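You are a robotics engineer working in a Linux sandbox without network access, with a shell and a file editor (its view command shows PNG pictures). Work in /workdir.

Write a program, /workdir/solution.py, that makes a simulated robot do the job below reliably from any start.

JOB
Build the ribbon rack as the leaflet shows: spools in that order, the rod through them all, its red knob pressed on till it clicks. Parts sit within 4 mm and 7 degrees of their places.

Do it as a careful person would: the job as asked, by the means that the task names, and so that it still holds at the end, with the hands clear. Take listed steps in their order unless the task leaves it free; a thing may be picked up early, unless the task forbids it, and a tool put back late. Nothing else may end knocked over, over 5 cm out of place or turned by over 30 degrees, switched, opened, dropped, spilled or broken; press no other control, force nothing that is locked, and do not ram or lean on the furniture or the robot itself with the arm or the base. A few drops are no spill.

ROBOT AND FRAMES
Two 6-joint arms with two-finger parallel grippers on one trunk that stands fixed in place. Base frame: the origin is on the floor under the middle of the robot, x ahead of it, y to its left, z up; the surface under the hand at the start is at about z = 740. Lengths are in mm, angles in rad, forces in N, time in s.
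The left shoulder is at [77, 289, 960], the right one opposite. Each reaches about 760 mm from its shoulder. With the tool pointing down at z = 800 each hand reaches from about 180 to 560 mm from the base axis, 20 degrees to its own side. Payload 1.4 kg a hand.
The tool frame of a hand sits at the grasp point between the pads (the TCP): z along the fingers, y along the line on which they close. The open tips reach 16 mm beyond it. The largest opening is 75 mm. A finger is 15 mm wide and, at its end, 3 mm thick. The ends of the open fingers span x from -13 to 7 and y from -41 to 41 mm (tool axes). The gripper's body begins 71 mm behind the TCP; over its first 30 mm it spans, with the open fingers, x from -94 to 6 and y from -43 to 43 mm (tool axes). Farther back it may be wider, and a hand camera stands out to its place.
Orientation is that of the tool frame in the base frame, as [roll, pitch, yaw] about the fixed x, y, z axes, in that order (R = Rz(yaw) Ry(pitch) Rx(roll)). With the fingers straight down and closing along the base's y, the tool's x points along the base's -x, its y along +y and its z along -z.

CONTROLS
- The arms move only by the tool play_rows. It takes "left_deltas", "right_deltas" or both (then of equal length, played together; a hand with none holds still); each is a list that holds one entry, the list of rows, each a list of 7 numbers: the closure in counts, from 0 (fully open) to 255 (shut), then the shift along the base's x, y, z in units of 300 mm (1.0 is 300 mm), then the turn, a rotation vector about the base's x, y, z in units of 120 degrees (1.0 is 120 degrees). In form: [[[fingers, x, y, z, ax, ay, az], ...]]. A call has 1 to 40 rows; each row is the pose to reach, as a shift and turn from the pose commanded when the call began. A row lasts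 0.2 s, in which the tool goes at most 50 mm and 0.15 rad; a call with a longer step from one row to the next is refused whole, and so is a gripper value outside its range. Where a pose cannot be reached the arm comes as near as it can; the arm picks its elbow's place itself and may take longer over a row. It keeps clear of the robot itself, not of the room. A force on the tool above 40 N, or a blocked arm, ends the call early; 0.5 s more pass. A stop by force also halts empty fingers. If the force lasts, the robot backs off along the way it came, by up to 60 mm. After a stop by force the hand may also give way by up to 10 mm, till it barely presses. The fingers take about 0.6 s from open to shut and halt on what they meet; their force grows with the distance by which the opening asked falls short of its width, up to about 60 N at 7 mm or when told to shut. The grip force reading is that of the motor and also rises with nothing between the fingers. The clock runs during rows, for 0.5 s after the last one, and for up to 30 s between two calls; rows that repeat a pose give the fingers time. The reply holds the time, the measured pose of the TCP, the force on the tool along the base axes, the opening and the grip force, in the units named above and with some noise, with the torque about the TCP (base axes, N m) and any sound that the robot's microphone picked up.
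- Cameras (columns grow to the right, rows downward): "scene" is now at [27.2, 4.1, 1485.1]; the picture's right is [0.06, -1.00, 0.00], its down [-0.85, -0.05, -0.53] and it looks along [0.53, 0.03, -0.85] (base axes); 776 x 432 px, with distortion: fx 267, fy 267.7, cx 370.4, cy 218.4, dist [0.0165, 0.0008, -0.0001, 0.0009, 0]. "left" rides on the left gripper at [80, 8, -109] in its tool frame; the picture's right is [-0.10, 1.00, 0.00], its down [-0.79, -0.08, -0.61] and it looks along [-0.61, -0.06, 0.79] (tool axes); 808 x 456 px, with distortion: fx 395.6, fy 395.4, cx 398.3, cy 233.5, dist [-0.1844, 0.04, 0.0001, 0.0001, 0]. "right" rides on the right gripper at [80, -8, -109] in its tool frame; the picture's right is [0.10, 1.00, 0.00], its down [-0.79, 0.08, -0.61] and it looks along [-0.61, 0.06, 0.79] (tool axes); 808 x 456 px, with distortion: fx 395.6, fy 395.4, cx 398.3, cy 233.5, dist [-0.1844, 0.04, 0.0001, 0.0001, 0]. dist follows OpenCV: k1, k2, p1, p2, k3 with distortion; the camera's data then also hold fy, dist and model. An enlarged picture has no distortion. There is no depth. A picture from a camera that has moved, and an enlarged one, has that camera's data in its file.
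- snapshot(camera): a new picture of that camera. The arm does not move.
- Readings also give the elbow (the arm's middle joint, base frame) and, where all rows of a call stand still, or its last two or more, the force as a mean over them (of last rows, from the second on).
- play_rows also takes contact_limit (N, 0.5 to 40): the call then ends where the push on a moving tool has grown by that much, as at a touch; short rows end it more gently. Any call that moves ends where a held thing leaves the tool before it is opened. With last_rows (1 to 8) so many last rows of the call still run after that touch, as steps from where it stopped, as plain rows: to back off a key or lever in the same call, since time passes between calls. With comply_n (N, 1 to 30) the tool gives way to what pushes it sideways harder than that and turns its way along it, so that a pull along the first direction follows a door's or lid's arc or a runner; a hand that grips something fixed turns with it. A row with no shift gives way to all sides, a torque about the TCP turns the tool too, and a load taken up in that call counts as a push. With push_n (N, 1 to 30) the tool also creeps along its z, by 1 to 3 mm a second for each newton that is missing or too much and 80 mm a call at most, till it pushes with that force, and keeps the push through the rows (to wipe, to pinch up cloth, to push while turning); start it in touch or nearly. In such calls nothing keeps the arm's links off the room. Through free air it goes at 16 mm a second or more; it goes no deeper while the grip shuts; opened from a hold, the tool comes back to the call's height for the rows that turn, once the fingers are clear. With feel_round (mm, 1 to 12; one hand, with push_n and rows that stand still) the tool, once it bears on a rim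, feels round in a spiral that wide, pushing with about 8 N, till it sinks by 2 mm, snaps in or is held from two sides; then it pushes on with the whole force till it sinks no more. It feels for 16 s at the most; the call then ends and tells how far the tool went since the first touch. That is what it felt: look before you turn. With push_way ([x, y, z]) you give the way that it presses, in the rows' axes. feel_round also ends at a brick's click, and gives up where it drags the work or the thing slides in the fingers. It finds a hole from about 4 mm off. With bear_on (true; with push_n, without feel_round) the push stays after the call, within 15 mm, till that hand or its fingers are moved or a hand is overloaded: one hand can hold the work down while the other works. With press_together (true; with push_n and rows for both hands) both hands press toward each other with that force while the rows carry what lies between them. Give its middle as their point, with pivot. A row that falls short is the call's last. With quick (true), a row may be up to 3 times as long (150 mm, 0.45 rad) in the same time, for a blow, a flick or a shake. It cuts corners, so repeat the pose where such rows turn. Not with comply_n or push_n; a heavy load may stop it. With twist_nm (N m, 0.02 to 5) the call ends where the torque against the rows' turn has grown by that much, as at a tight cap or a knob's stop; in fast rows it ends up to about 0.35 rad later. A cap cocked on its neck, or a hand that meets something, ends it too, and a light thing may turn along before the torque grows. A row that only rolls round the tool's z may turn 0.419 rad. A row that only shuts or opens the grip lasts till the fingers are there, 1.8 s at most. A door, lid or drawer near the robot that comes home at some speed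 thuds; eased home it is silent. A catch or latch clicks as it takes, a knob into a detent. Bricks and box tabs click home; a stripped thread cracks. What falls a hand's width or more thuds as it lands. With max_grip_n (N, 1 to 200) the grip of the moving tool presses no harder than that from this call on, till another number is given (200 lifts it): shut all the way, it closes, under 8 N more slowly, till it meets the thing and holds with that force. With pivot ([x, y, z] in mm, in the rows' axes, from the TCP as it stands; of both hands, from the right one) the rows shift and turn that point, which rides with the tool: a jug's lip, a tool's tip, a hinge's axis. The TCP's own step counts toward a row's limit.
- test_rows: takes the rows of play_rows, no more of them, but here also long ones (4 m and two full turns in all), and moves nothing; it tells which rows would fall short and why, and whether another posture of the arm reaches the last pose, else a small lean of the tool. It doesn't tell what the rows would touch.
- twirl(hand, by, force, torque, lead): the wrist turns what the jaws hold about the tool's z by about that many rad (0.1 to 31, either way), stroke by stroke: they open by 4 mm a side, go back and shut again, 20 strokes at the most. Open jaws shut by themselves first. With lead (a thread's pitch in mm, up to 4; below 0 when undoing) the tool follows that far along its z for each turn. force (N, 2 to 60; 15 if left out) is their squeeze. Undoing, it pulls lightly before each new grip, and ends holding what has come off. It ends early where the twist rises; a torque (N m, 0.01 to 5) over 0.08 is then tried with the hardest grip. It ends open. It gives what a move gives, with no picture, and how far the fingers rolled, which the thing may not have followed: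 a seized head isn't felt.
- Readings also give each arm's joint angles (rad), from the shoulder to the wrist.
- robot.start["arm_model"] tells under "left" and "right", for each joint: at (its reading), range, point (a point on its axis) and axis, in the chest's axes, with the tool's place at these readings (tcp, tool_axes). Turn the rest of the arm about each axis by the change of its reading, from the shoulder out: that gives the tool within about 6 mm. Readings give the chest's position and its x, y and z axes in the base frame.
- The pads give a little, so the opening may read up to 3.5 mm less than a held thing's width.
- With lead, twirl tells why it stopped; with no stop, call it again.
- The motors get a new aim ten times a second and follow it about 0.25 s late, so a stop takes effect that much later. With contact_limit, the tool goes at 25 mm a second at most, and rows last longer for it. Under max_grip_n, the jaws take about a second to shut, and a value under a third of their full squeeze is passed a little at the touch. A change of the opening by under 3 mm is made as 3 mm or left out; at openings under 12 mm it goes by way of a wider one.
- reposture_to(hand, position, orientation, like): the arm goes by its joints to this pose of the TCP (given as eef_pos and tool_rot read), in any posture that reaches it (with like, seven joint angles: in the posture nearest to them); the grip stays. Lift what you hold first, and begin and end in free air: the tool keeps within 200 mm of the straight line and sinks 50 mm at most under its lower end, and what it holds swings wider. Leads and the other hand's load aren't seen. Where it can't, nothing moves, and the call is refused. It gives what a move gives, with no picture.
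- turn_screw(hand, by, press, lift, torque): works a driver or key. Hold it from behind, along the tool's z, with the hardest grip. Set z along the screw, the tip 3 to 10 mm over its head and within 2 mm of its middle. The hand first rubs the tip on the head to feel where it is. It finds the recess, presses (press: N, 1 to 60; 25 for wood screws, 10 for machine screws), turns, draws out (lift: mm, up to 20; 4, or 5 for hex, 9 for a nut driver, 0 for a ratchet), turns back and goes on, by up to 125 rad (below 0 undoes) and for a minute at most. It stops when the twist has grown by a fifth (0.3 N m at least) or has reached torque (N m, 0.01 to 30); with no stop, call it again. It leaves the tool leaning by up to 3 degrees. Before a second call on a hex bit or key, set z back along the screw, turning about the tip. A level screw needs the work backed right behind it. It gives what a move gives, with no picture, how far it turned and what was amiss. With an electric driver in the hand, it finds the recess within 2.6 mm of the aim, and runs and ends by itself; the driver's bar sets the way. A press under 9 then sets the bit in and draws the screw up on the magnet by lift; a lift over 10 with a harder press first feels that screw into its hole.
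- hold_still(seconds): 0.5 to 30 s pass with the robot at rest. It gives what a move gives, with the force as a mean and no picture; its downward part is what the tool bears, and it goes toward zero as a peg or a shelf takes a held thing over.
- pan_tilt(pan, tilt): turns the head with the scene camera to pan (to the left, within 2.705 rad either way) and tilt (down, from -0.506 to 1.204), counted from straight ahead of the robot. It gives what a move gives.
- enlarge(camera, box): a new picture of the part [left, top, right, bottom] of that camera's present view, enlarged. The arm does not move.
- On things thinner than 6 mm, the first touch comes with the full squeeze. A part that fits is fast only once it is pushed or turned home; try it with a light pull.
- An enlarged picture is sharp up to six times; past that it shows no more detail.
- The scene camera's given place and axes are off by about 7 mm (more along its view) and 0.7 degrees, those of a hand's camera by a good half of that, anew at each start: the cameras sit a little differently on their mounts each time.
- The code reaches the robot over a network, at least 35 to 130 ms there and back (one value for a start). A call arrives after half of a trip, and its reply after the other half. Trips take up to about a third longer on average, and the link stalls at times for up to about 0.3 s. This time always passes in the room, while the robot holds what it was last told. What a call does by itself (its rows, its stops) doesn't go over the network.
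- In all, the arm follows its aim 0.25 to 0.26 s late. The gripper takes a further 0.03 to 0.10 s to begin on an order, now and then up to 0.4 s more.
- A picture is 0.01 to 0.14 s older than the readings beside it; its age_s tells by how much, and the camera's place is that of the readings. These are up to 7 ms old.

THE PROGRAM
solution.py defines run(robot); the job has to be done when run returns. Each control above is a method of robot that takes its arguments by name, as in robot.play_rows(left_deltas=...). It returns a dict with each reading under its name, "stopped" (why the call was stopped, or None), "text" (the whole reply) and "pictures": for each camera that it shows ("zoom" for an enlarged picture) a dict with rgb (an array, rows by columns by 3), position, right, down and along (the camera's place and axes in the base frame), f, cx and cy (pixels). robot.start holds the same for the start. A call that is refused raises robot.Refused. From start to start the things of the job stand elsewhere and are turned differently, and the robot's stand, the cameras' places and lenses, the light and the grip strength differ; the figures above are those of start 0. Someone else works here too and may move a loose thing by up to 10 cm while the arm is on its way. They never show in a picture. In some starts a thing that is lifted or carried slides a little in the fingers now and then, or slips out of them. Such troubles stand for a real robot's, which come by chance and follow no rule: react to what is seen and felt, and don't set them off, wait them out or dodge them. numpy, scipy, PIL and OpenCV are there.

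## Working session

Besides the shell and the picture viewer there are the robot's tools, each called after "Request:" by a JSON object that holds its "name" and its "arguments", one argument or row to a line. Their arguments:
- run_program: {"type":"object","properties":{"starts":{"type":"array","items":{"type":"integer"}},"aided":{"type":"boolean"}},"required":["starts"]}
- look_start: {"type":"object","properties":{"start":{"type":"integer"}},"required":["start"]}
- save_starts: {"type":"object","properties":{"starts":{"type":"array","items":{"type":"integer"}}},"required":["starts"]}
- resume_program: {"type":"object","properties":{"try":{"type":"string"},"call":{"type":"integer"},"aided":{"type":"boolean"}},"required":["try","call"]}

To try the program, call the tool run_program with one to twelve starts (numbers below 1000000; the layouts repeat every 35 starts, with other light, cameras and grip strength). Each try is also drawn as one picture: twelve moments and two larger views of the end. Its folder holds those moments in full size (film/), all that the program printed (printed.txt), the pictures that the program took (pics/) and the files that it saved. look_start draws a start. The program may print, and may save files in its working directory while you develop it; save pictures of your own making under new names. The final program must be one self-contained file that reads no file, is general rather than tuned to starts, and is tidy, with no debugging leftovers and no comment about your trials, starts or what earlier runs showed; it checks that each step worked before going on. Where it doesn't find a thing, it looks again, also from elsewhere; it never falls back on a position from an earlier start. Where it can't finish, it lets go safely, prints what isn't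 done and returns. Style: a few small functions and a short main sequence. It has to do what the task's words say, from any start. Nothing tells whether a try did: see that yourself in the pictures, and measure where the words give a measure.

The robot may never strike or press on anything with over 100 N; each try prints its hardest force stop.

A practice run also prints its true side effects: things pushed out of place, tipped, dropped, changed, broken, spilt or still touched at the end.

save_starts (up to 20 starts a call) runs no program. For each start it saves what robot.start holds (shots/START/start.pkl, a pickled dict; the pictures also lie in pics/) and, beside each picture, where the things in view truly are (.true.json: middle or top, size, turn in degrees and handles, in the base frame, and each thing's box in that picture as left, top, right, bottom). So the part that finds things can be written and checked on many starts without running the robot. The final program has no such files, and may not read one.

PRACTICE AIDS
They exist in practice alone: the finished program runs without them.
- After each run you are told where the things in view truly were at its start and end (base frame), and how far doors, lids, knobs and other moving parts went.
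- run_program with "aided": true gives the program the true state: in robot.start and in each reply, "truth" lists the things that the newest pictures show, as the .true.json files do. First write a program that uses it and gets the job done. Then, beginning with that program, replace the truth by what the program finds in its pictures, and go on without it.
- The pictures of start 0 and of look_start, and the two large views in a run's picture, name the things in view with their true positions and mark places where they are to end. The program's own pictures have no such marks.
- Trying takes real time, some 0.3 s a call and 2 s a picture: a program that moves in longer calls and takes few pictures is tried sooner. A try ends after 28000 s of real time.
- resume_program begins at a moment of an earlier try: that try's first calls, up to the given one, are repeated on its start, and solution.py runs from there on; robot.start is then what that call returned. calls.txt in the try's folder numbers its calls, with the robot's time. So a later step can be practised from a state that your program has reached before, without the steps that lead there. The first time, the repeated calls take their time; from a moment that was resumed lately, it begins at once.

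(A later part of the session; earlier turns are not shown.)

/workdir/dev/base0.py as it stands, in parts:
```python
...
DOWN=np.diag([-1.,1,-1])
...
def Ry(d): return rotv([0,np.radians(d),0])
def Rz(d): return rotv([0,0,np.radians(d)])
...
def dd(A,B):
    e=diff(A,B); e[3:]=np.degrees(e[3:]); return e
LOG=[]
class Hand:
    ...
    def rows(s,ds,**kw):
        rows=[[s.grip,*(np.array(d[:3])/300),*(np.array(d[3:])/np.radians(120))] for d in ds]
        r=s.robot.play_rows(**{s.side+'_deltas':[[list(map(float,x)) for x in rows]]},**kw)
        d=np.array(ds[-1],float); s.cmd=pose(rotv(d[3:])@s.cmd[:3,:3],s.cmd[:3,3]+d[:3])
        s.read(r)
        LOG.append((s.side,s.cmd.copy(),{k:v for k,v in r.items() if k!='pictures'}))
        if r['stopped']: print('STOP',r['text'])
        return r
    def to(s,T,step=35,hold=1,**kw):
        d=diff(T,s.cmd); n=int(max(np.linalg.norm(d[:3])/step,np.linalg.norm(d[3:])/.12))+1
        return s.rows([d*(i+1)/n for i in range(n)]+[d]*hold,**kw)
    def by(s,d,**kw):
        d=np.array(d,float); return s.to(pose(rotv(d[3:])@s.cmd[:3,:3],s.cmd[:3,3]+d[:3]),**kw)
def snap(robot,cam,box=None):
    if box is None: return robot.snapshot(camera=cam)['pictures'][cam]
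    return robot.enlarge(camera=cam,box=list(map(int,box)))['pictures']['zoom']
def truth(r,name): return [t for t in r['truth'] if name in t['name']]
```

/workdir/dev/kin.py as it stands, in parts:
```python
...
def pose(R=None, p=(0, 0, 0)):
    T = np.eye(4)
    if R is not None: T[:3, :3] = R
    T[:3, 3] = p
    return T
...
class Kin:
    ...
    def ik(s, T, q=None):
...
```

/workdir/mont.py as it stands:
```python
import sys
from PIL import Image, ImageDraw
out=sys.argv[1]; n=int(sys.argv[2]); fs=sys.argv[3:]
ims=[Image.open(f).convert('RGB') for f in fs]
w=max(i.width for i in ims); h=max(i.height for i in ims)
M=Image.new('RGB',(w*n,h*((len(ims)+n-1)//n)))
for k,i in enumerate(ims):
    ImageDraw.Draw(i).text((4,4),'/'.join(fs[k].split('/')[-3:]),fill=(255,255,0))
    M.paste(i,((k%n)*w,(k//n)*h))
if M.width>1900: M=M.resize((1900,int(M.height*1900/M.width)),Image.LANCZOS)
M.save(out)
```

```bash
cd /workdir; ls runs/005_start2 runs/005_start2/pics; sed -n 17,75p runs/005_start2/printed.txt | sed 's/ q \[[^]]*\]//'; head -20 runs/005_start2/printed.txt | tail -8
```

```text
runs/005_start2:
calls.txt
film
film.png
log.pkl
pics
printed.txt
solution.py

runs/005_start2/pics:
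000_left.json
000_left.png
000_right.json
000_right.png
000_scene.json
000_scene.png
right_elbow: [206.1, -262.0, 1189.2]
right joints allow a turn about the tool's z of: [1.745, -2.443]
chest position: [-0.1, 0.0, 960.0]
chest axes: [[1.0, 0.0, 0.0], [0.0, 1.0, 0.0], [0.0, 0.0, 1.0]]
head pan, tilt: [-0.197, 1.127] dict_keys([])
arr [ 0.2   0.2  -2.    0.03  0.11  0.32] F [-1.4 -0.1  0.6] dq [ 0.3   3.92  0.68 -5.2   0.24 -4.67]
still [ 0.2   0.2  -1.9   0.03  0.11  0.32] F [-1.8 -0.1 -0.4] dq [ 0.3   3.92  0.68 -5.2   0.24 -4.67]
01 [ 2.2  -0.2  -0.6   0.09 -0.17  0.21] F [-1.6 -0.8  0.1] dq [-2.43  4.33 -4.72 -3.22  0.23 -3.4 ]
01 [ 1.4   0.6  -0.2   0.09 -0.17  0.21] F [-1.4  0.3 -0.4] dq [ 0.81  2.72 -2.04 -4.29  0.23 -2.16]
01 [ 0.7   0.   -0.3   0.09 -0.17  0.09] F [-1.7 -0.9 -0.4] dq [ 0.06  0.07  1.74 -4.41  0.23 -2.92]
01 [ 0.7   0.1  -0.1   0.09 -0.17  0.09] F [-2.2 -0.3 -0.7] dq [ 0.28 -0.62  0.65 -3.63  0.23 -1.69]
01 [ 0.5   0.6   0.1   0.09 -0.11  0.09] F [-2.3  0.  -0.5] dq [ 1.5   0.63 -1.31 -2.92  0.24 -0.48]
01 [ 0.2   0.4   0.5   0.09 -0.17 -0.02] F [-2.6 -0.9 -1.2] dq [ 0.71 -2.14  0.82 -2.28  0.24  0.73]
01 [-0.3   1.2   1.1   0.09 -0.29  0.09] F [-1.8 -1.3  0.3] dq [ 3.9  -4.95  4.04 -2.69  0.25  1.93]
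01 [ 0.3   0.2   0.7   0.09 -0.17 -0.02] F [-2.9  0.1 -1.5] dq [ 1.08 -2.85 -0.51 -0.24  0.24 -0.9 ]
0-1 [-0.5  -0.4   0.    0.09  0.11  0.02] F [3.6 1.7 0.1] dq [-2.1  -1.97  2.08 -0.71 -1.76 -2.08]
0-1 [-0.9  -0.6  -0.9  -0.03  0.17  0.09] F [ 0.   1.  -0.7] dq [-1.29 -0.13  3.8  -2.26 -1.76 -3.27]
0-1 [-0.9  -0.3  -0.4   0.03  0.23  0.21] F [3.4 0.9 1. ] dq [-0.5   0.66  4.66 -0.91 -1.75 -2.47]
0-1 [-0.2  -0.5  -0.2   0.03  0.23  0.21] F [ 2.4  0.6 -0.2] dq [-1.71  2.37 -0.33  3.35 -1.75 -3.69]
0-1 [ 0.1   0.1  -0.2   0.03  0.23  0.21] F [ 3.  -0.2 -0.2] dq [ 0.06  3.05 -4.23  3.56 -1.76 -2.92]
0-1 [-0.9  -0.7  -0.4   0.03  0.23  0.09] F [3.4 1.8 0.2] dq [-1.18 -1.26  4.93 -0.27 -1.75 -4.16]
0-1 [-0.5  -1.   -0.1   0.03  0.23  0.21] F [1.5 0.6 0.7] dq [-2.43 -0.66  0.27  1.79 -1.75 -5.41]
0-1 [-1.1  -1.   -0.8   0.03  0.23  0.21] F [2.2 1.1 0.5] dq [-1.7  -0.07  4.69  0.78 -1.74 -4.67]
11 [-1.6  -0.3  -0.6   0.03  0.23  0.21] F [1.  0.4 0.3] dq [ 0.44 -2.06  5.71 -0.25 -1.76 -2.54]
11 [-1.1  -0.4  -0.3   0.09  0.11  0.09] F [ 1.7 -0.8 -0.1] dq [-0.43 -4.08  6.79 -1.3  -1.76 -2.4 ]
11 [-1.2  -0.6  -0.4   0.09  0.    0.21] F [-1.6 -0.4  0.2] dq [-0.27 -4.14  6.94 -2.39 -1.76 -4.25]
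11 [ 0.1   0.2   0.1   0.09 -0.11  0.21] F [-2.6 -0.8 -0.9] dq [-0.11 -3.26  3.19 -3.52 -1.77 -3.08]
11 [ 0.9  -1.1   0.4   0.09 -0.23  0.21] F [-2.1 -0.8 -0.6] dq [-2.92 -1.4   1.47 -3.66 -1.78 -6.89]
11 [-0.2   0.6   0.2   0.09 -0.11  0.21] F [-1.5 -1.1  0.1] dq [ 0.27 -1.59  2.83 -2.84 -1.76 -0.7 ]
11 [-0.1  -0.3  -0.5   0.09  0.    0.21] F [-2.4 -0.2 -0.6] dq [-2.52 -2.8   4.22 -4.01 -1.77 -4.5 ]
11 [ 0.4  -0.2   0.    0.09 -0.11  0.21] F [-2.6 -1.3 -0.5] dq [-0.3  -1.09  0.73 -1.25 -1.76 -3.27]
1-1 [ 0.6   1.2   0.4   0.09 -0.11  0.09] F [-0.9 -0.5 -0.5] dq [ 2.47  1.17 -2.73 -0.05 -1.76  1.5 ]
1-1 [ 0.9   1.5   0.2   0.09 -0.11 -0.03] F [ 0.9 -0.2  0.5] dq [ 2.26  3.39 -6.14  1.13 -1.76  2.29]
1-1 [ 0.4   1.1  -0.2   0.09  0.11 -0.09] F [1.2 0.4 1.3] dq [ 2.07  3.57 -3.49  2.3  -1.77  4.09]
1-1 [-0.2   0.9   0.3   0.09  0.11 -0.09] F [0.6 1.1 0.7] dq [ 1.89  0.72  0.22  1.45 -1.77  3.91]
1-1 [-0.6   0.5  -0.1   0.09  0.11 -0.09] F [1.8 1.3 0.4] dq [ 1.73  0.83 -0.01  0.57 -1.77  1.75]
1-1 [-1.2   0.8  -0.6   0.02  0.17 -0.09] F [ 1.9  0.8 -0.3] dq [ 2.57 -0.09  3.81 -0.33 -1.77  2.59]
1-1 [-1.    0.4  -0.6   0.02  0.17 -0.09] F [1.2 1.  0.5] dq [ 2.43 -2.07  3.72 -0.26 -1.77  2.46]
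1-1 [-1.    1.   -1.    0.02  0.17 -0.09] F [1.2 1.  0.1] dq [ 2.3  -0.08  2.69 -1.22 -1.77  3.32]
21 [-0.4   1.2  -2.2   0.02  0.11 -0.09] F [ 0.4 -0.3 -0.8] dq [ 2.3   3.51  5.36 -5.47 -1.77  3.32]
21 [ 0.5   1.3  -1.1   0.09  0.11 -0.09] F [ 0.1  0.4 -1.1] dq [ 3.29  4.95 -2.78 -1.79 -1.77  3.31]
21 [ 0.3   0.9  -1.    0.09  0.11 -0.09] F [ 0.5 -0.5 -0.6] dq [ 2.3   4.38 -1.89 -0.11 -1.77  3.32]
21 [-0.5   1.1  -0.5   0.09  0.    0.02] F [ 0.   0.5 -0.9] dq [ 3.3  -1.23  2.05 -0.44 -1.77  3.32]
21 [-0.6   1.    0.4   0.09  0.11  0.02] F [ 0.1  0.3 -0.9] dq [ 2.3  -1.91 -0.9   2.2  -1.76  3.32]
21 [-0.8   0.9   0.4   0.09  0.11  0.02] F [-0.6 -0.4 -0.2] dq [ 2.3  -0.64  0.21 -0.18 -1.76  2.32]
21 [-0.5   0.5  -0.8   0.09  0.    0.02] F [ 0.3  0.6 -1.1] dq [ 2.3  -0.41  4.36 -3.56 -1.76  2.32]
21 [-0.8   0.4  -1.7   0.09 -0.   -0.09] F [-0.8  0.3 -0.6] dq [ 0.3  -1.22  8.58 -7.96 -1.76  2.32]
2-1 [-1.2   0.6  -0.8   0.02  0.11  0.02] F [-1.4 -0.2  0.2] dq [ 2.3  -2.4   6.35 -3.55 -1.76  2.33]
2-1 [-0.8  -0.3  -0.1   0.09 -0.   -0.09] F [0.5 0.4 0.8] dq [-1.7  -3.62  5.18 -1.15 -1.76  0.32]
2-1 [-0.6  -0.9   0.1   0.09 -0.   -0.09] F [0.3 0.2 1.1] dq [-3.7  -2.88  6.05 -2.76 -1.76 -1.68]
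2-1 [-1.   -0.8   0.6   0.09  0.    0.02] F [ 0.6 -0.1  0.7] dq [-1.7  -4.22  5.04  0.59 -1.76 -1.68]
2-1 [-1.3  -0.4  -0.1   0.09  0.11  0.02] F [0.3 0.9 0.5] dq [ 0.3  -4.6   6.07 -2.07 -1.76 -1.67]
2-1 [-0.6  -0.4   1.1   0.09  0.    0.02] F [-0.4 -0.9  0.9] dq [-1.7  -4.04  2.21  1.23 -1.76 -1.68]
2-1 [-0.8  -0.4  -0.3   0.02  0.11  0.02] F [-2.2 -0.8  0.3] dq [ 0.3  -1.54  3.42  0.51 -1.76 -1.67]
2-1 [-0.5   0.2   0.2   0.09  0.    0.09] F [1.9 0.  0.5] dq [ 0.3  -2.09  2.7   0.79 -1.76  0.32]
31 [-0.6  -0.5  -1.4  -0.25  0.11 -0.09] F [ 3.6  1.  -0.2] dq [ 1.39  0.41  4.31 -2.62  3.77  2.39]
31 [-0.8   0.    0.1  -0.31  0.   -0.21] F [3.1 1.7 0.3] dq [ 1.5  -2.27  1.03  2.87  6.34  7.42]
31 [-1.    0.2  -0.3  -0.25 -0.    0.03] F [ 2.   1.2 -0.3] dq [ 2.63 -4.08  5.8  -1.76  3.98  2.42]
31 [ 0.    0.1   0.3  -0.14  0.   -0.09] F [1.7 0.8 0.1] dq [ 1.76 -1.07 -0.29  1.47  2.65  3.38]
right_moment: [0.04, 0.06, 0.01]
right_gripper_width: 75.2
right_grip_force: 0.1
right_joint angles: [0.255, 0.517, 0.0, 1.497, 1.127, 1.571, 0.25]
right_elbow: [206.1, -262.0, 1189.2]
right joints allow a turn about the tool's z of: [1.745, -2.443]
chest position: [-0.1, 0.0, 960.0]
chest axes: [[1.0, 0.0, 0.0], [0.0, 1.0, 0.0], [0.0, 0.0, 1.0]]
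```

```bash
cd /workdir; cat > dev/e2.py <<'E'
CAM=np.array([80,0,-109.]); ALONG=np.array([-.61,0,.79])
def look(H,X,R,dist):
    p=np.array(X,float)-R@(CAM+ALONG*dist)
    T=pose(R,p); q,e=H.kin.ik(T,H.q); print('look',p,e)
    H.to(T); print(dd(H.T,H.cmd))
PICS={}
def run(robot):
    R=Hand(robot,'right'); L=Hand(robot,'left')
    robot.pan_tilt(pan=0,tilt=1.0)
    r=robot.snapshot(camera='scene')
    B=np.array(truth(r,'base')[0]['centre'])
    def sh(name,cam,box=None): PICS[name]=snap(robot,cam,box)
    R.to(pose(DOWN,[350,-150,950]))
    for i,(yaw,tilt) in enumerate([(0,0),(45,0),(90,0),(110,-15),(-30,-10),(-70,-10)]):
        Rm=Rz(yaw)@Ry(-tilt)@DOWN
        p=B+Rm@np.array([25,0,-85.])
        T=pose(Rm,p); print(R.kin.ik(T,R.q))
        R.to(T); sh(f'b{i}','right'); sh(f'bz{i}','right',[200,0,604,228])
        print(R.r['head pan, tilt'])
    R.to(pose(DOWN,[350,-250,900]))
    pickle.dump(PICS,open('pics.pkl','wb'))
E
cat dev/kin.py dev/base0.py dev/e2.py > solution.py
```

```text
(no output)
```

Request:
{"name": "run_program", "arguments": {
  "starts": [22],
  "aided": true
}}

```text
start 22: the program ran to its end; ended at 17 s after 22 calls; force stops 0; side effects: none; picture: runs/006_start22/film.png
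truly, at the start (base frame, mm): ribbon rack base middle [451.0, -74.0, 759.0], turned -164.0 degrees; red ribbon spool middle [490.0, 234.0, 773.0], turned 1.0 degrees; yellow ribbon spool middle [359.0, 333.0, 773.0], turned 1.0 degrees; teal ribbon spool middle [488.0, 334.0, 773.0], turned 1.0 degrees; purple ribbon spool middle [360.0, 233.0, 773.0], turned 1.0 degrees; white rack end middle [495.0, -234.0, 781.0], turned -93.0 degrees; white rack end middle [491.0, -294.0, 781.0], turned -93.0 degrees; wooden ribbon rod middle [352.0, -281.0, 760.0], turned -90.0 degrees; red end knob middle [438.0, -351.0, 754.0], turned -93.0 degrees; ribbon rod tray middle [422.0, -285.0, 748.0], turned -93.0 degrees; roller handle middle [640.0, -261.0, 765.0], turned -90.0 degrees; ribbon spool tray middle [424.0, 284.0, 749.0], turned -89.0 degrees
truly, at the end (base frame, mm): ribbon rack base middle [451.0, -74.0, 759.0], turned -164.0 degrees; red ribbon spool middle [490.0, 234.0, 773.0], turned 1.0 degrees; yellow ribbon spool middle [359.0, 333.0, 773.0], turned 1.0 degrees; teal ribbon spool middle [488.0, 334.0, 773.0], turned 1.0 degrees; purple ribbon spool middle [360.0, 233.0, 773.0], turned 1.0 degrees; white rack end middle [495.0, -234.0, 781.0], turned -93.0 degrees; white rack end middle [491.0, -294.0, 781.0], turned -93.0 degrees; wooden ribbon rod middle [352.0, -281.0, 760.0], turned -90.0 degrees; red end knob middle [438.0, -351.0, 754.0], turned -93.0 degrees; ribbon rod tray middle [422.0, -285.0, 748.0], turned -93.0 degrees; roller handle middle [640.0, -261.0, 765.0], turned -90.0 degrees; ribbon spool tray middle [424.0, 284.0, 749.0], turned -89.0 degrees
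(array([0.5 , 0.86, 1.14, 1.14, 1.57, 0.5 ]), np.float64(0.03523546833133526))
[0.002, 1.0]
(array([ 0.53,  0.87,  1.12,  1.15,  1.57, -0.25]), np.float64(0.03232679211988564))
[0.002, 1.0]
(array([ 0.56,  0.83,  1.19,  1.12,  1.57, -1.01]), np.float64(0.01674289091066431))
[0.002, 1.0]
(array([ 0.7 ,  0.93,  1.06,  1.24,  1.82, -1.21]), np.float64(0.0006014023507434003))
[0.002, 1.0]
(array([0.41, 1.  , 0.91, 1.33, 1.43, 0.93]), np.float64(0.0016702068616449154))
[0.002, 1.0]
(array([0.39, 0.77, 1.34, 1.03, 1.4 , 1.61]), np.float64(0.00015378012701331692))
[0.002, 1.0]
```

```bash
cd /workdir; P=runs/006_start22/pics; ls $P | grep png | tr '\n' ' '; python3 mont.py /tmp/a.png 2 $P/005_right.png $P/006_zoom.png $P/011_right.png $P/012_zoom.png $P/020_right.png $P/021_zoom.png; cat $P/006_zoom.json
```

```text
000_left.png 000_right.png 000_scene.png 002_scene.png 005_right.png 006_zoom.png 009_right.png 010_zoom.png 012_right.png 013_zoom.png 015_right.png 016_zoom.png 019_right.png 020_zoom.png 022_right.png 023_zoom.png {"position": [347.3, -81.5, 953.0], "right": [-0.1035, 0.9946, 0.0048], "down": [0.7835, 0.0786, 0.6164], "along": [0.6127, 0.0676, -0.7875], "f": 690.7, "cx": 395.7, "cy": 464.7, "age_s": 0.036}Traceback (most recent call last):
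  File "/workdir/mont.py", line 4, in <module>
    ims=[Image.open(f).convert('RGB') for f in fs]
         ~~~~~~~~~~^^^
    fp = builtins.open(filename, "rb")
FileNotFoundError: [Errno 2] No such file or directory: 'runs/006_start22/pics/011_right.png'
```

View /tmp/a.png

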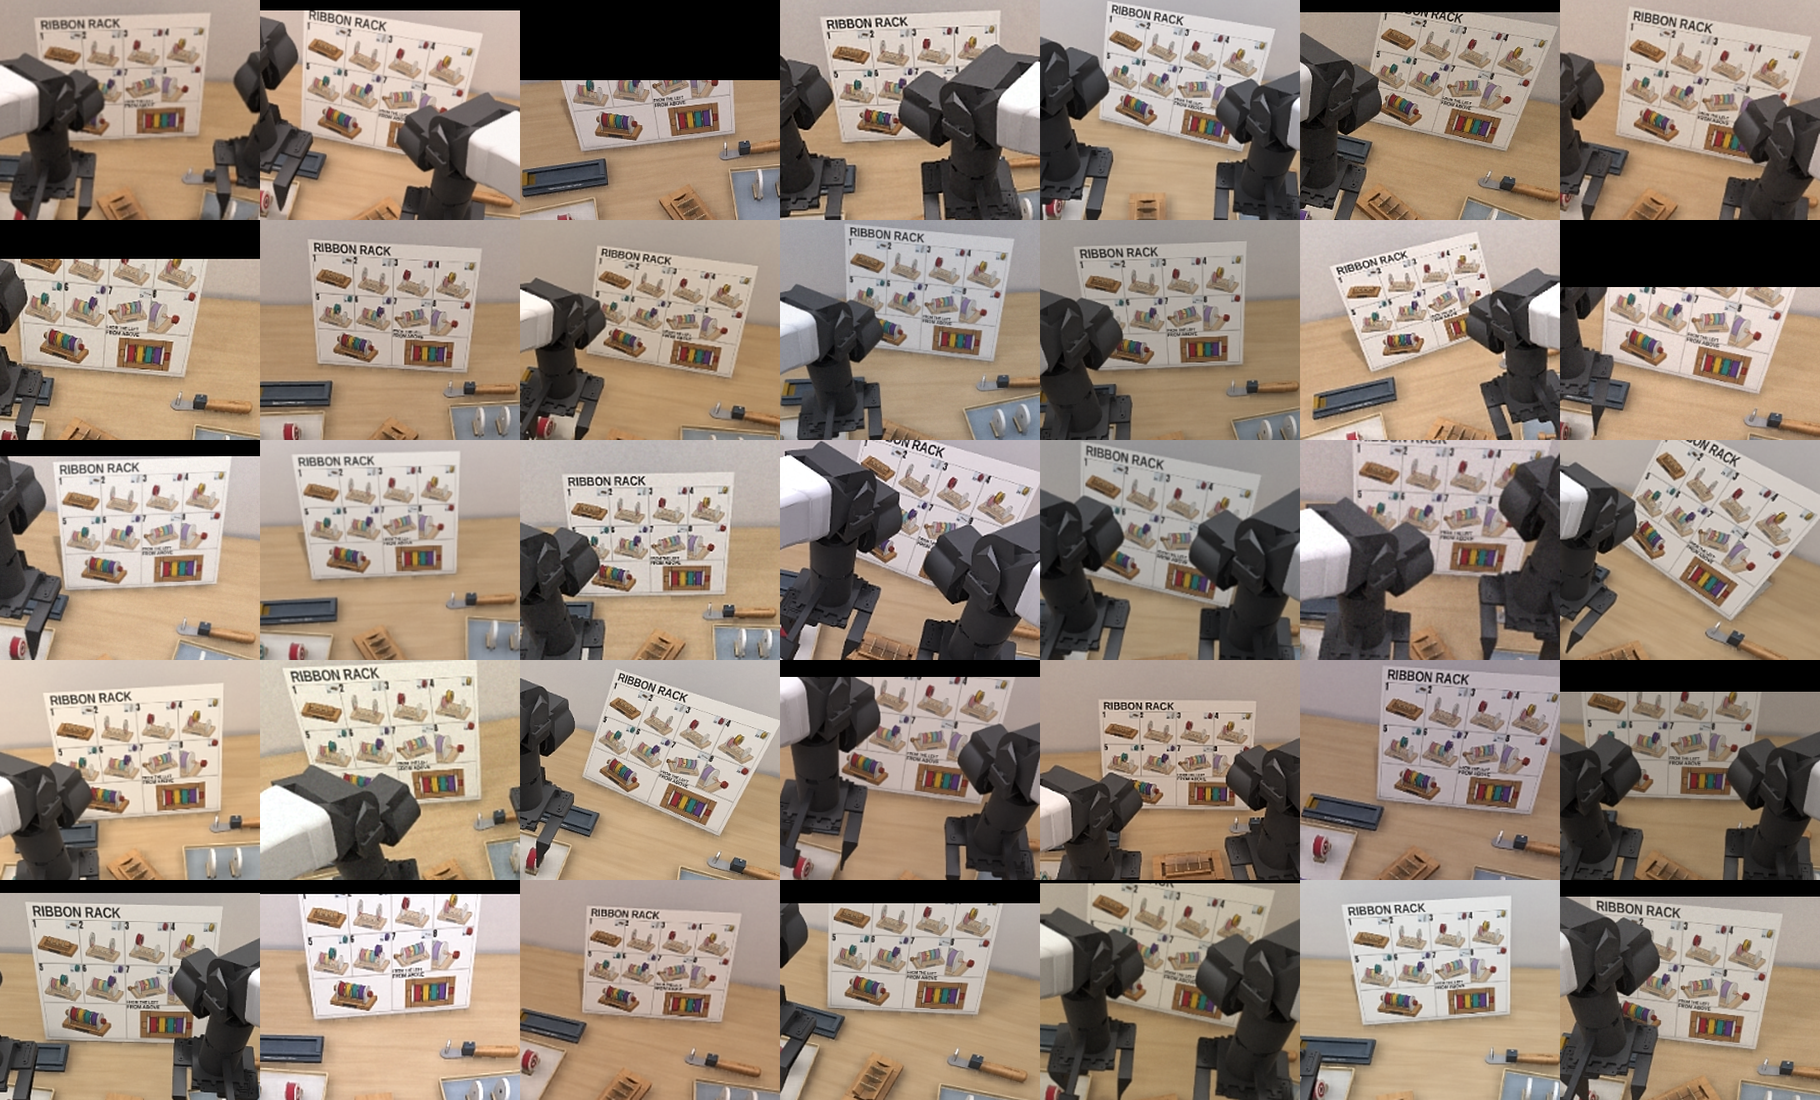

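```bash
cd /workdir; P=runs/006_start22/pics; python3 mont.py /tmp/c.png 2 $P/005_right.png $P/006_zoom.png $P/012_right.png $P/013_zoom.png $P/022_right.png $P/023_zoom.png; cat runs/006_start22/calls.txt | head -12
```

```text
1 1.2 s pan_tilt
2 1.3 s snapshot
3 2.7 s play_rows
4 4.5 s play_rows
5 4.5 s snapshot
6 4.6 s enlarge
7 6.8 s play_rows
8 6.9 s snapshot
9 7.0 s enlarge
10 9.2 s play_rows
11 9.2 s snapshot
12 9.3 s enlarge
```

View /tmp/c.png

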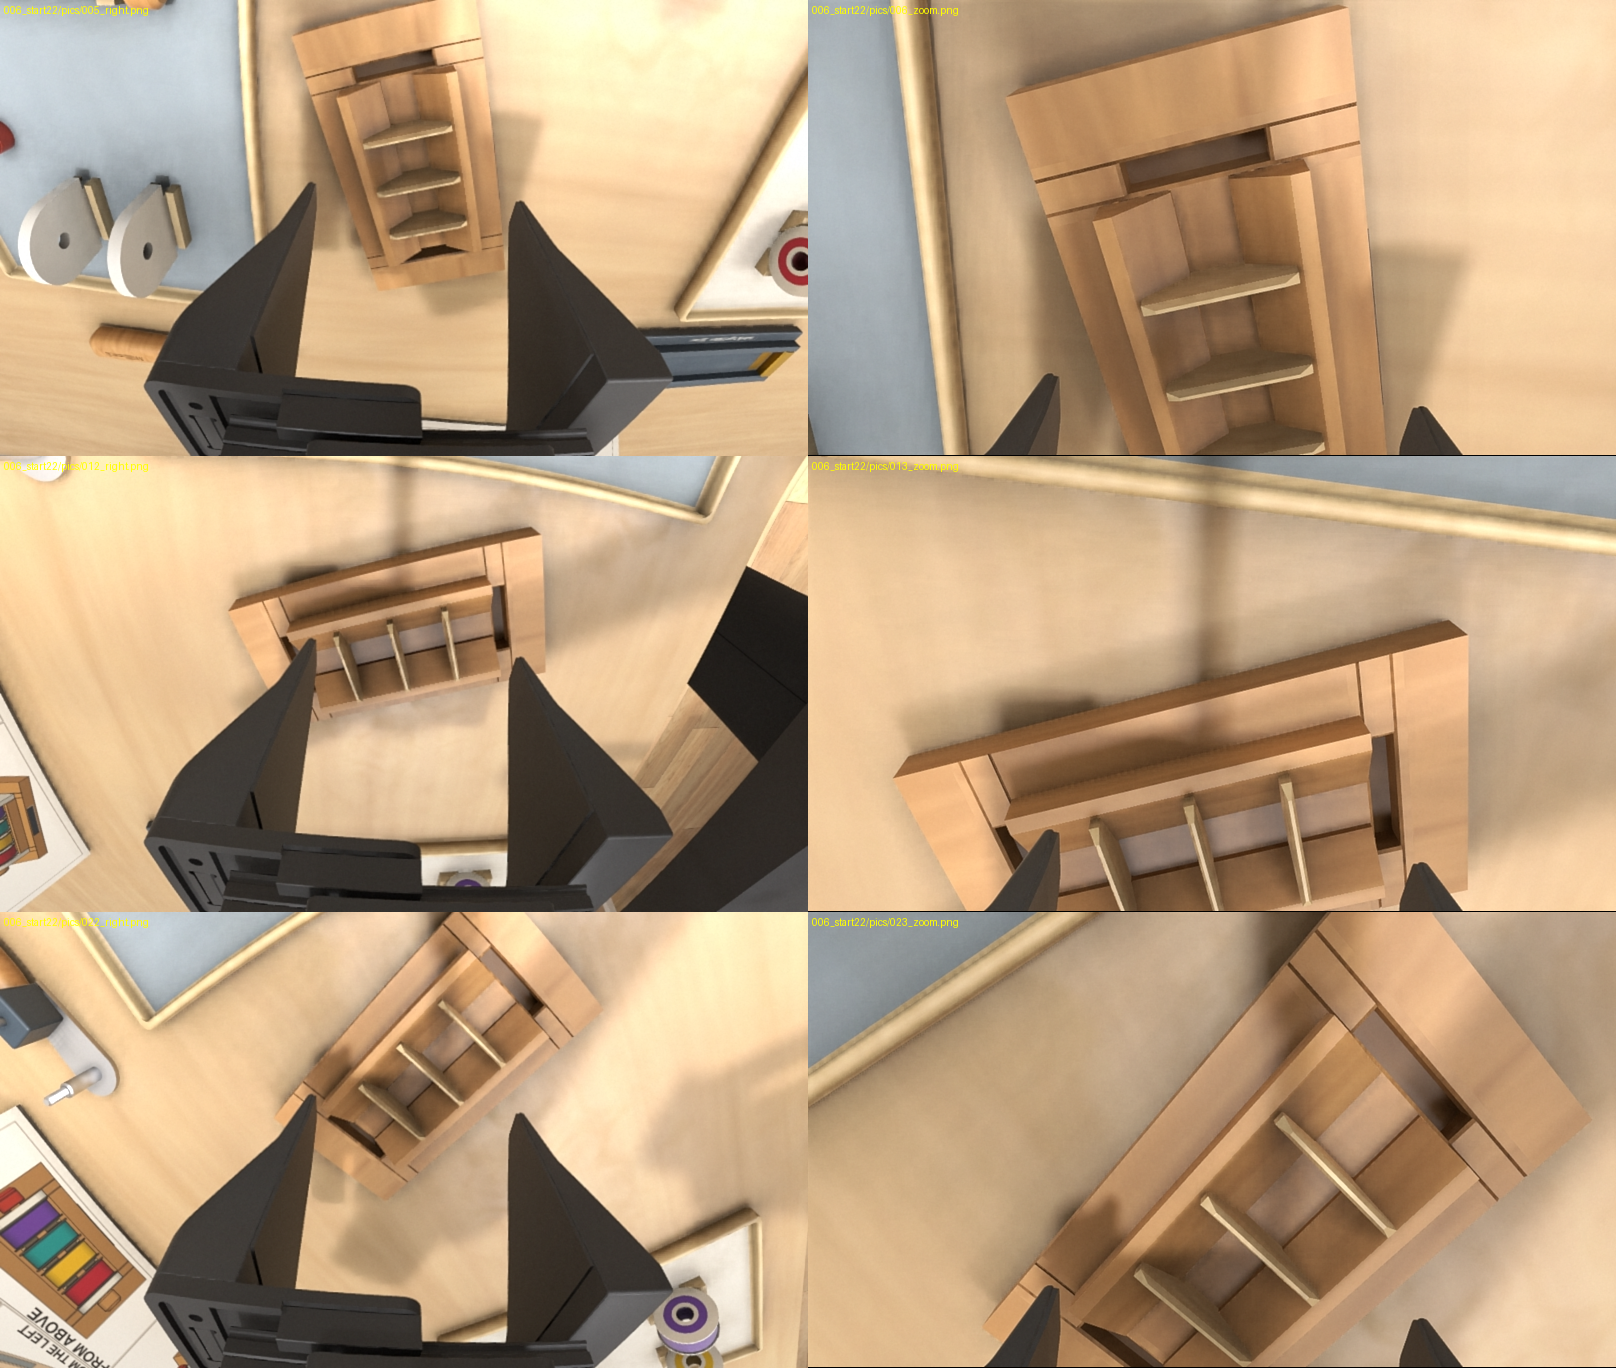

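```bash
cd /workdir; cat >> dev/base0.py <<'E'
PICS={}
def gripto(H,w,**kw):
    H.grip=float(np.clip(255*(1-w/75),0,255)); r=H.rows([np.zeros(6)]*3,**kw); print('grip',w,H.w,r[H.side+'_grip_force'])
def aim(H,X,Rm,dist):
    # put X on the camera ray through the upper middle of the picture
    c=np.array([80,8 if H.side=='left' else -8,-109.]); a=np.array([-.42,-.05 if H.side=='left' else .05,.9])
    T=pose(Rm,np.array(X,float)-Rm@(c+a*dist)); print('aim',T[:3,3],H.kin.ik(T,H.q)); H.to(T)
def zoomat(robot,cam,X,halfmm,name):
    p=snap(robot,cam); PICS[name]=p
    d=np.array(X,float)-p['position']; z=d@p['along']
    u=p['cx']+p['f']*(d@p['right'])/z; v=p['cy']+p['f']*(d@p['down'])/z; h=max(38,p['f']*halfmm/z); w=h*808/456
    H,W=p['rgb'].shape[:2]; u=np.clip(u,w,W-w); v=np.clip(v,h,H-h)
    PICS[name+'z']=snap(robot,'%s'%cam,[u-w,v-h,u+w,v+h])
def save():
    pickle.dump(PICS,open('pics.pkl','wb')); pickle.dump(LOG,open('log.pkl','wb'))
E
cat > dev/e3.py <<'E'
def run(robot):
    R=Hand(robot,'right'); L=Hand(robot,'left')
    robot.pan_tilt(pan=0,tilt=1.0)
    R.to(pose(DOWN,[300,-400,950])); L.to(pose(DOWN,[300,400,950]))
    r=robot.snapshot(camera='scene')
    E=truth(r,'rack end')[0]; K=truth(r,'knob')[0]; S=truth(r,'purple')[0]; D=truth(r,'ribbon rod')[0]
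    print(D)
    # close looks at things on the trays
    aim(L,S['centre'],Rz(-50)@DOWN,190); zoomat(robot,'left',S['centre'],40,'s0')
    aim(L,S['centre'],Rz(-90)@DOWN,190); zoomat(robot,'left',S['centre'],40,'s1')
    aim(L,S['centre'],Rz(0)@DOWN,190); zoomat(robot,'left',S['centre'],40,'s2')
    aim(R,D['centre'],DOWN,190); zoomat(robot,'right',D['centre'],55,'d0')
    aim(R,K['centre'],Ry(10)@DOWN,175); zoomat(robot,'right',K['centre'],25,'k0')
    Rm=Rz(E['yaw']+90)@Ry(-15)@DOWN
    c=np.array(E['centre']); 
    R.to(pose(Rm,c+[0,0,80])); gripto(R,36); zoomat(robot,'right',c,50,'e0')
    R.to(pose(Rm,c+[0,0,20])); zoomat(robot,'right',c,50,'e1')
    gripto(R,0); zoomat(robot,'right',c,50,'e2')
    R.by([0,0,100,0,0,0]); 
    R.to(pose(DOWN,[380,-40,930])); zoomat(robot,'right',R.T[:3,3]+[0,0,-20],50,'e3')
    X=R.T[:3,3]+[0,0,-20]
    aim(L,X,Rz(-90)@Ry(-60)@DOWN,230); zoomat(robot,'left',X,50,'e4')
    R.to(pose(Rz(45)@DOWN,[380,-40,930])); zoomat(robot,'left',X,50,'e5')
    R.to(pose(Rz(90)@DOWN,[380,-40,930])); zoomat(robot,'left',X,50,'e6')
    R.to(pose(Rm,c+[0,0,120])); R.to(pose(Rm,c+[0,0,22]),step=10); gripto(R,36); R.by([0,0,80,0,0,0])
    c=np.array(K['centre'])
    R.to(pose(DOWN,c+[0,0,100])); gripto(R,50); R.to(pose(DOWN,c+[0,0,14]),step=15); zoomat(robot,'right',c,30,'k1'); gripto(R,0);  zoomat(robot,'right',c,30,'k2')
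    R.by([0,0,150,0,0,0]); R.to(pose(Rz(90)@Ry(-70)@DOWN,[380,-20,910])); X=R.T[:3,3]+[0,10,-3]
    zoomat(robot,'left',X,20,'k3')
    R.to(pose(Rz(90)@Ry(-90)@DOWN,[380,10,910])); X=R.T[:3,3]+[0,10,-3]
    zoomat(robot,'left',X,20,'k4')
    R.to(pose(DOWN,[380,10,920])); X=R.T[:3,3]+[0,0,-10]
    zoomat(robot,'left',X,20,'k5')
    save()
E
cat dev/kin.py dev/base0.py dev/e3.py > solution.py
```

```text
(no output)
```

Request:
{"name": "run_program", "arguments": {
  "starts": [22],
  "aided": true
}}

```text
start 22: the program ran to its end; ended at 65 s after 64 calls; force stops 0; side effects: none; picture: runs/007_start22/film.png
truly, at the start (base frame, mm): ribbon rack base middle [451.0, -74.0, 759.0], turned -164.0 degrees; red ribbon spool middle [490.0, 234.0, 773.0], turned 1.0 degrees; yellow ribbon spool middle [359.0, 333.0, 773.0], turned 1.0 degrees; teal ribbon spool middle [488.0, 334.0, 773.0], turned 1.0 degrees; purple ribbon spool middle [360.0, 233.0, 773.0], turned 1.0 degrees; white rack end middle [495.0, -234.0, 781.0], turned -93.0 degrees; white rack end middle [491.0, -294.0, 781.0], turned -93.0 degrees; wooden ribbon rod middle [352.0, -281.0, 760.0], turned -90.0 degrees; red end knob middle [438.0, -351.0, 754.0], turned -93.0 degrees; ribbon rod tray middle [422.0, -285.0, 748.0], turned -93.0 degrees; roller handle middle [640.0, -261.0, 765.0], turned -90.0 degrees; ribbon spool tray middle [424.0, 284.0, 749.0], turned -89.0 degrees
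truly, at the end (base frame, mm): ribbon rack base middle [451.0, -74.0, 759.0], turned -164.0 degrees; red ribbon spool middle [490.0, 234.0, 773.0], turned 1.0 degrees; yellow ribbon spool middle [359.0, 333.0, 773.0], turned 1.0 degrees; teal ribbon spool middle [488.0, 334.0, 773.0], turned 1.0 degrees; purple ribbon spool middle [360.0, 233.0, 773.0], turned 1.0 degrees; white rack end middle [496.0, -205.0, 781.0], turned -90.0 degrees; white rack end middle [495.0, -268.0, 781.0], turned -90.0 degrees; wooden ribbon rod middle [355.0, -262.0, 760.0], turned 0.0 degrees; red end knob middle [444.0, -328.0, 754.0], turned -90.0 degrees; ribbon spool tray middle [424.0, 284.0, 749.0], turned -89.0 degrees; ribbon rod tray middle [425.0, -262.0, 748.0], turned -90.0 degrees; iron type holder middle [640.0, 240.0, 750.0], turned -90.0 degrees; roller handle middle [640.0, -261.0, 765.0], turned -90.0 degrees
{'name': 'wooden ribbon rod', 'centre': [352.0, -281.0, 760.0], 'size': [22.0, 22.0, 158.0], 'yaw': -90.0, 'tilt': 90, 'foot_top_z': [749.0, 771.0]}
aim [361.28 233.81 835.  ] (array([ 0.29,  0.41,  1.92,  0.81,  1.57, -0.58]), np.float64(0.0021327669096191043))
aim [361.5 232.8 835. ] (array([ 0.35,  0.34,  2.03,  0.77,  1.57, -1.22]), np.float64(0.003335407997072102))
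aim [360.2 234.5 835. ] (array([0.19, 0.43, 1.89, 0.82, 1.57, 0.19]), np.float64(0.0018914577967493855))
aim [ 352.2 -282.5  822. ] (array([0.05, 0.41, 1.98, 0.75, 1.57, 0.05]), np.float64(0.00015053158608016077))
aim [ 452.82 -351.75  800.63] (array([-0.11,  0.99,  1.13,  1.2 ,  1.59, -0.11]), np.float64(0.002418854612077985))
grip 36 36.1 0.2
grip 0 0.0 43.7
aim [383.8   52.27 946.82] (array([ 0.37,  0.2 ,  1.97,  0.41,  0.63, -0.91]), np.float64(0.00036108463382246984))
grip 36 36.1 0.0
grip 50 49.9 0.0
grip 0 0.0 43.5
```

```bash
cd /workdir; cat > pm.py <<'E'
import sys,pickle
from PIL import Image, ImageDraw
import numpy as np
P=pickle.load(open(sys.argv[1]+'/pics.pkl','rb')); out=sys.argv[2]; n=int(sys.argv[3]); names=sys.argv[4:]
if not names: print(list(P)); sys.exit()
w,h=808,456
M=Image.new('RGB',(w*n,h*((len(names)+n-1)//n)))
for k,nm in enumerate(names):
    i=Image.fromarray(P[nm]['rgb']); ImageDraw.Draw(i).text((4,4),nm,fill=(255,0,255)); M.paste(i,((k%n)*w,(k//n)*h))
if M.width>1800: M=M.resize((1800,int(M.height*1800/M.width)),Image.LANCZOS)
M.save(out)
E
python3 pm.py runs/007_start22 /tmp/c.png 3 s0z s1z s2z d0 k0 e0 e1 e4 e6
```

```text
(no output)
```

View /tmp/c.png

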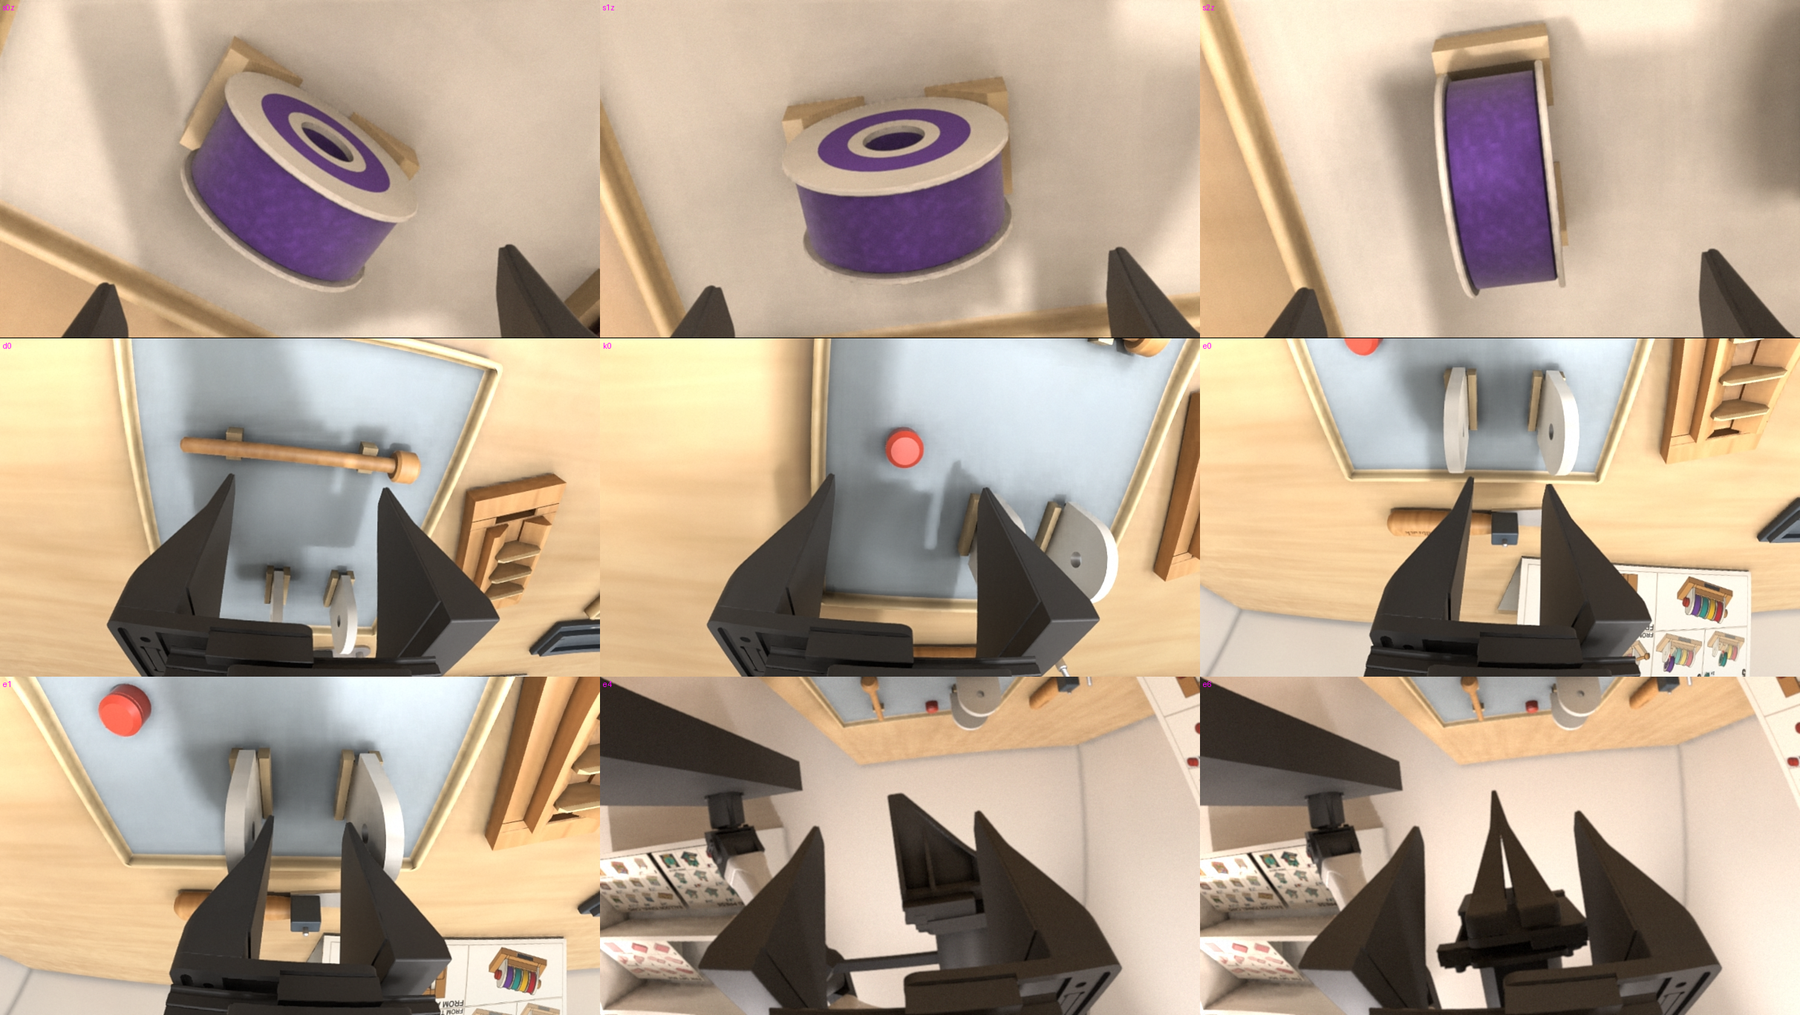

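```bash
cd /workdir; cat > dev/e3.py <<'E'
def fresh(robot,cam,name,near):
    r=robot.snapshot(camera=cam)
    return min(truth(r,name),key=lambda t:np.linalg.norm(np.array(t['centre'])-near))
def run(robot):
    R=Hand(robot,'right'); L=Hand(robot,'left')
    robot.pan_tilt(pan=0,tilt=1.0)
    R.to(pose(DOWN,[300,-400,950])); L.to(pose(DOWN,[300,400,950]))
    r=robot.snapshot(camera='scene')
    E=truth(r,'rack end')[0]; K=truth(r,'knob')[0]; S=truth(r,'purple')[0]; D=truth(r,'wooden')[0]
    aim(R,D['centre'],DOWN,170); zoomat(robot,'right',D['centre'],55,'d0')
    for i in range(2):
        Rm=Rz(E['yaw']+90)@Ry(-15)@DOWN
        c=np.array(E['centre']); 
        R.to(pose(Rm,c+[0,0,80])); gripto(R,36); E=fresh(robot,'right','rack end',c)
    R.to(pose(Rm,c+[0,0,20])); zoomat(robot,'right',c,50,'e1')
    gripto(R,0); zoomat(robot,'right',c,50,'e2')
    R.by([0,0,100,0,0,0]); 
    R.to(pose(DOWN,[380,-40,930])); zoomat(robot,'right',R.T[:3,3]+[0,0,-20],50,'e3')
    X=R.T[:3,3]+[0,0,-20]
    aim(L,X,Rz(-90)@Ry(-60)@DOWN,230); zoomat(robot,'left',X,50,'e4')
    R.to(pose(Rz(45)@DOWN,[380,-40,930])); zoomat(robot,'left',X,50,'e5')
    R.to(pose(Rz(90)@DOWN,[380,-40,930])); zoomat(robot,'left',X,50,'e6')
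    R.to(pose(Rm,c+[0,0,120])); R.to(pose(Rm,c+[0,0,22]),step=10); gripto(R,36); R.by([0,0,80,0,0,0])
    for i in range(2):
        c=np.array(K['centre'])
        R.to(pose(DOWN,c+[0,0,100])); gripto(R,50); K=fresh(robot,'right','knob',c)
    R.to(pose(DOWN,c+[0,0,14]),step=15); zoomat(robot,'right',c,30,'k1'); gripto(R,0);  zoomat(robot,'right',c,30,'k2')
    R.by([0,0,150,0,0,0]); R.to(pose(Rz(90)@Ry(-70)@DOWN,[380,-20,910])); X=R.T[:3,3]+[0,10,-3]
    zoomat(robot,'left',X,20,'k3')
    R.to(pose(Rz(90)@Ry(-90)@DOWN,[380,10,910])); X=R.T[:3,3]+[0,10,-3]
    zoomat(robot,'left',X,20,'k4')
    R.to(pose(DOWN,[380,-20,920])); X=R.T[:3,3]+[0,0,-10]
    zoomat(robot,'left',X,20,'k5')
    R.to(pose(Rz(90)@DOWN,[380,-20,920])); X=R.T[:3,3]+[0,0,-10]
    zoomat(robot,'left',X,20,'k6')
    save()
E
cat dev/kin.py dev/base0.py dev/e3.py > solution.py
```

```text
(no output)
```

Request:
{"name": "run_program", "arguments": {
  "starts": [22],
  "aided": true
}}

```text
start 22: the program ran to its end; ended at 62 s after 61 calls; force stops 0; side effects: rr knob is still touched; picture: runs/008_start22/film.png
truly, at the start (base frame, mm): ribbon rack base middle [451.0, -74.0, 759.0], turned -164.0 degrees; red ribbon spool middle [490.0, 234.0, 773.0], turned 1.0 degrees; yellow ribbon spool middle [359.0, 333.0, 773.0], turned 1.0 degrees; teal ribbon spool middle [488.0, 334.0, 773.0], turned 1.0 degrees; purple ribbon spool middle [360.0, 233.0, 773.0], turned 1.0 degrees; white rack end middle [495.0, -234.0, 781.0], turned -93.0 degrees; white rack end middle [491.0, -294.0, 781.0], turned -93.0 degrees; wooden ribbon rod middle [352.0, -281.0, 760.0], turned -90.0 degrees; red end knob middle [438.0, -351.0, 754.0], turned -93.0 degrees; ribbon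 rod tray middle [422.0, -285.0, 748.0], turned -93.0 degrees; roller handle middle [640.0, -261.0, 765.0], turned -90.0 degrees; ribbon spool tray middle [424.0, 284.0, 749.0], turned -89.0 degrees
truly, at the end (base frame, mm): ribbon rack base middle [451.0, -74.0, 759.0], turned -164.0 degrees; red ribbon spool middle [490.0, 234.0, 773.0], turned 1.0 degrees; yellow ribbon spool middle [359.0, 333.0, 773.0], turned 1.0 degrees; teal ribbon spool middle [488.0, 334.0, 773.0], turned 1.0 degrees; purple ribbon spool middle [360.0, 233.0, 773.0], turned 1.0 degrees; white rack end middle [495.0, -234.0, 781.0], turned -94.0 degrees; white rack end middle [491.0, -294.0, 781.0], turned -93.0 degrees; wooden ribbon rod middle [352.0, -281.0, 760.0], turned 179.0 degrees; red end knob middle [394.0, -43.0, 903.0], turned -42.0 degrees; ribbon rod tray middle [422.0, -285.0, 748.0], turned -93.0 degrees; ribbon spool tray middle [424.0, 284.0, 749.0], turned -89.0 degrees; roller handle middle [640.0, -261.0, 765.0], turned -90.0 degrees; iron type holder middle [640.0, 240.0, 750.0], turned -90.0 degrees
aim [ 360.6 -281.5  804. ] (array([0.05, 0.48, 1.97, 0.7 , 1.57, 0.05]), np.float64(0.0003648158258280444))
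grip 36 36.1 0.1
grip 36 36.1 0.0
grip 0 7.5 57.4
aim [382.4   56.07 944.92] (array([ 0.36,  0.19,  1.98,  0.42,  0.63, -0.92]), np.float64(0.0009306301462762734))
grip 36 36.5 0.1
grip 50 50.6 0.0
grip 50 50.6 0.1
grip 0 20.9 57.0
```

```bash
cd /workdir; python3 pm.py runs/008_start22 /tmp/c.png 2 e2 e4z e5z e6z k2z k4z k5z k6z
```

```text
(no output)
```

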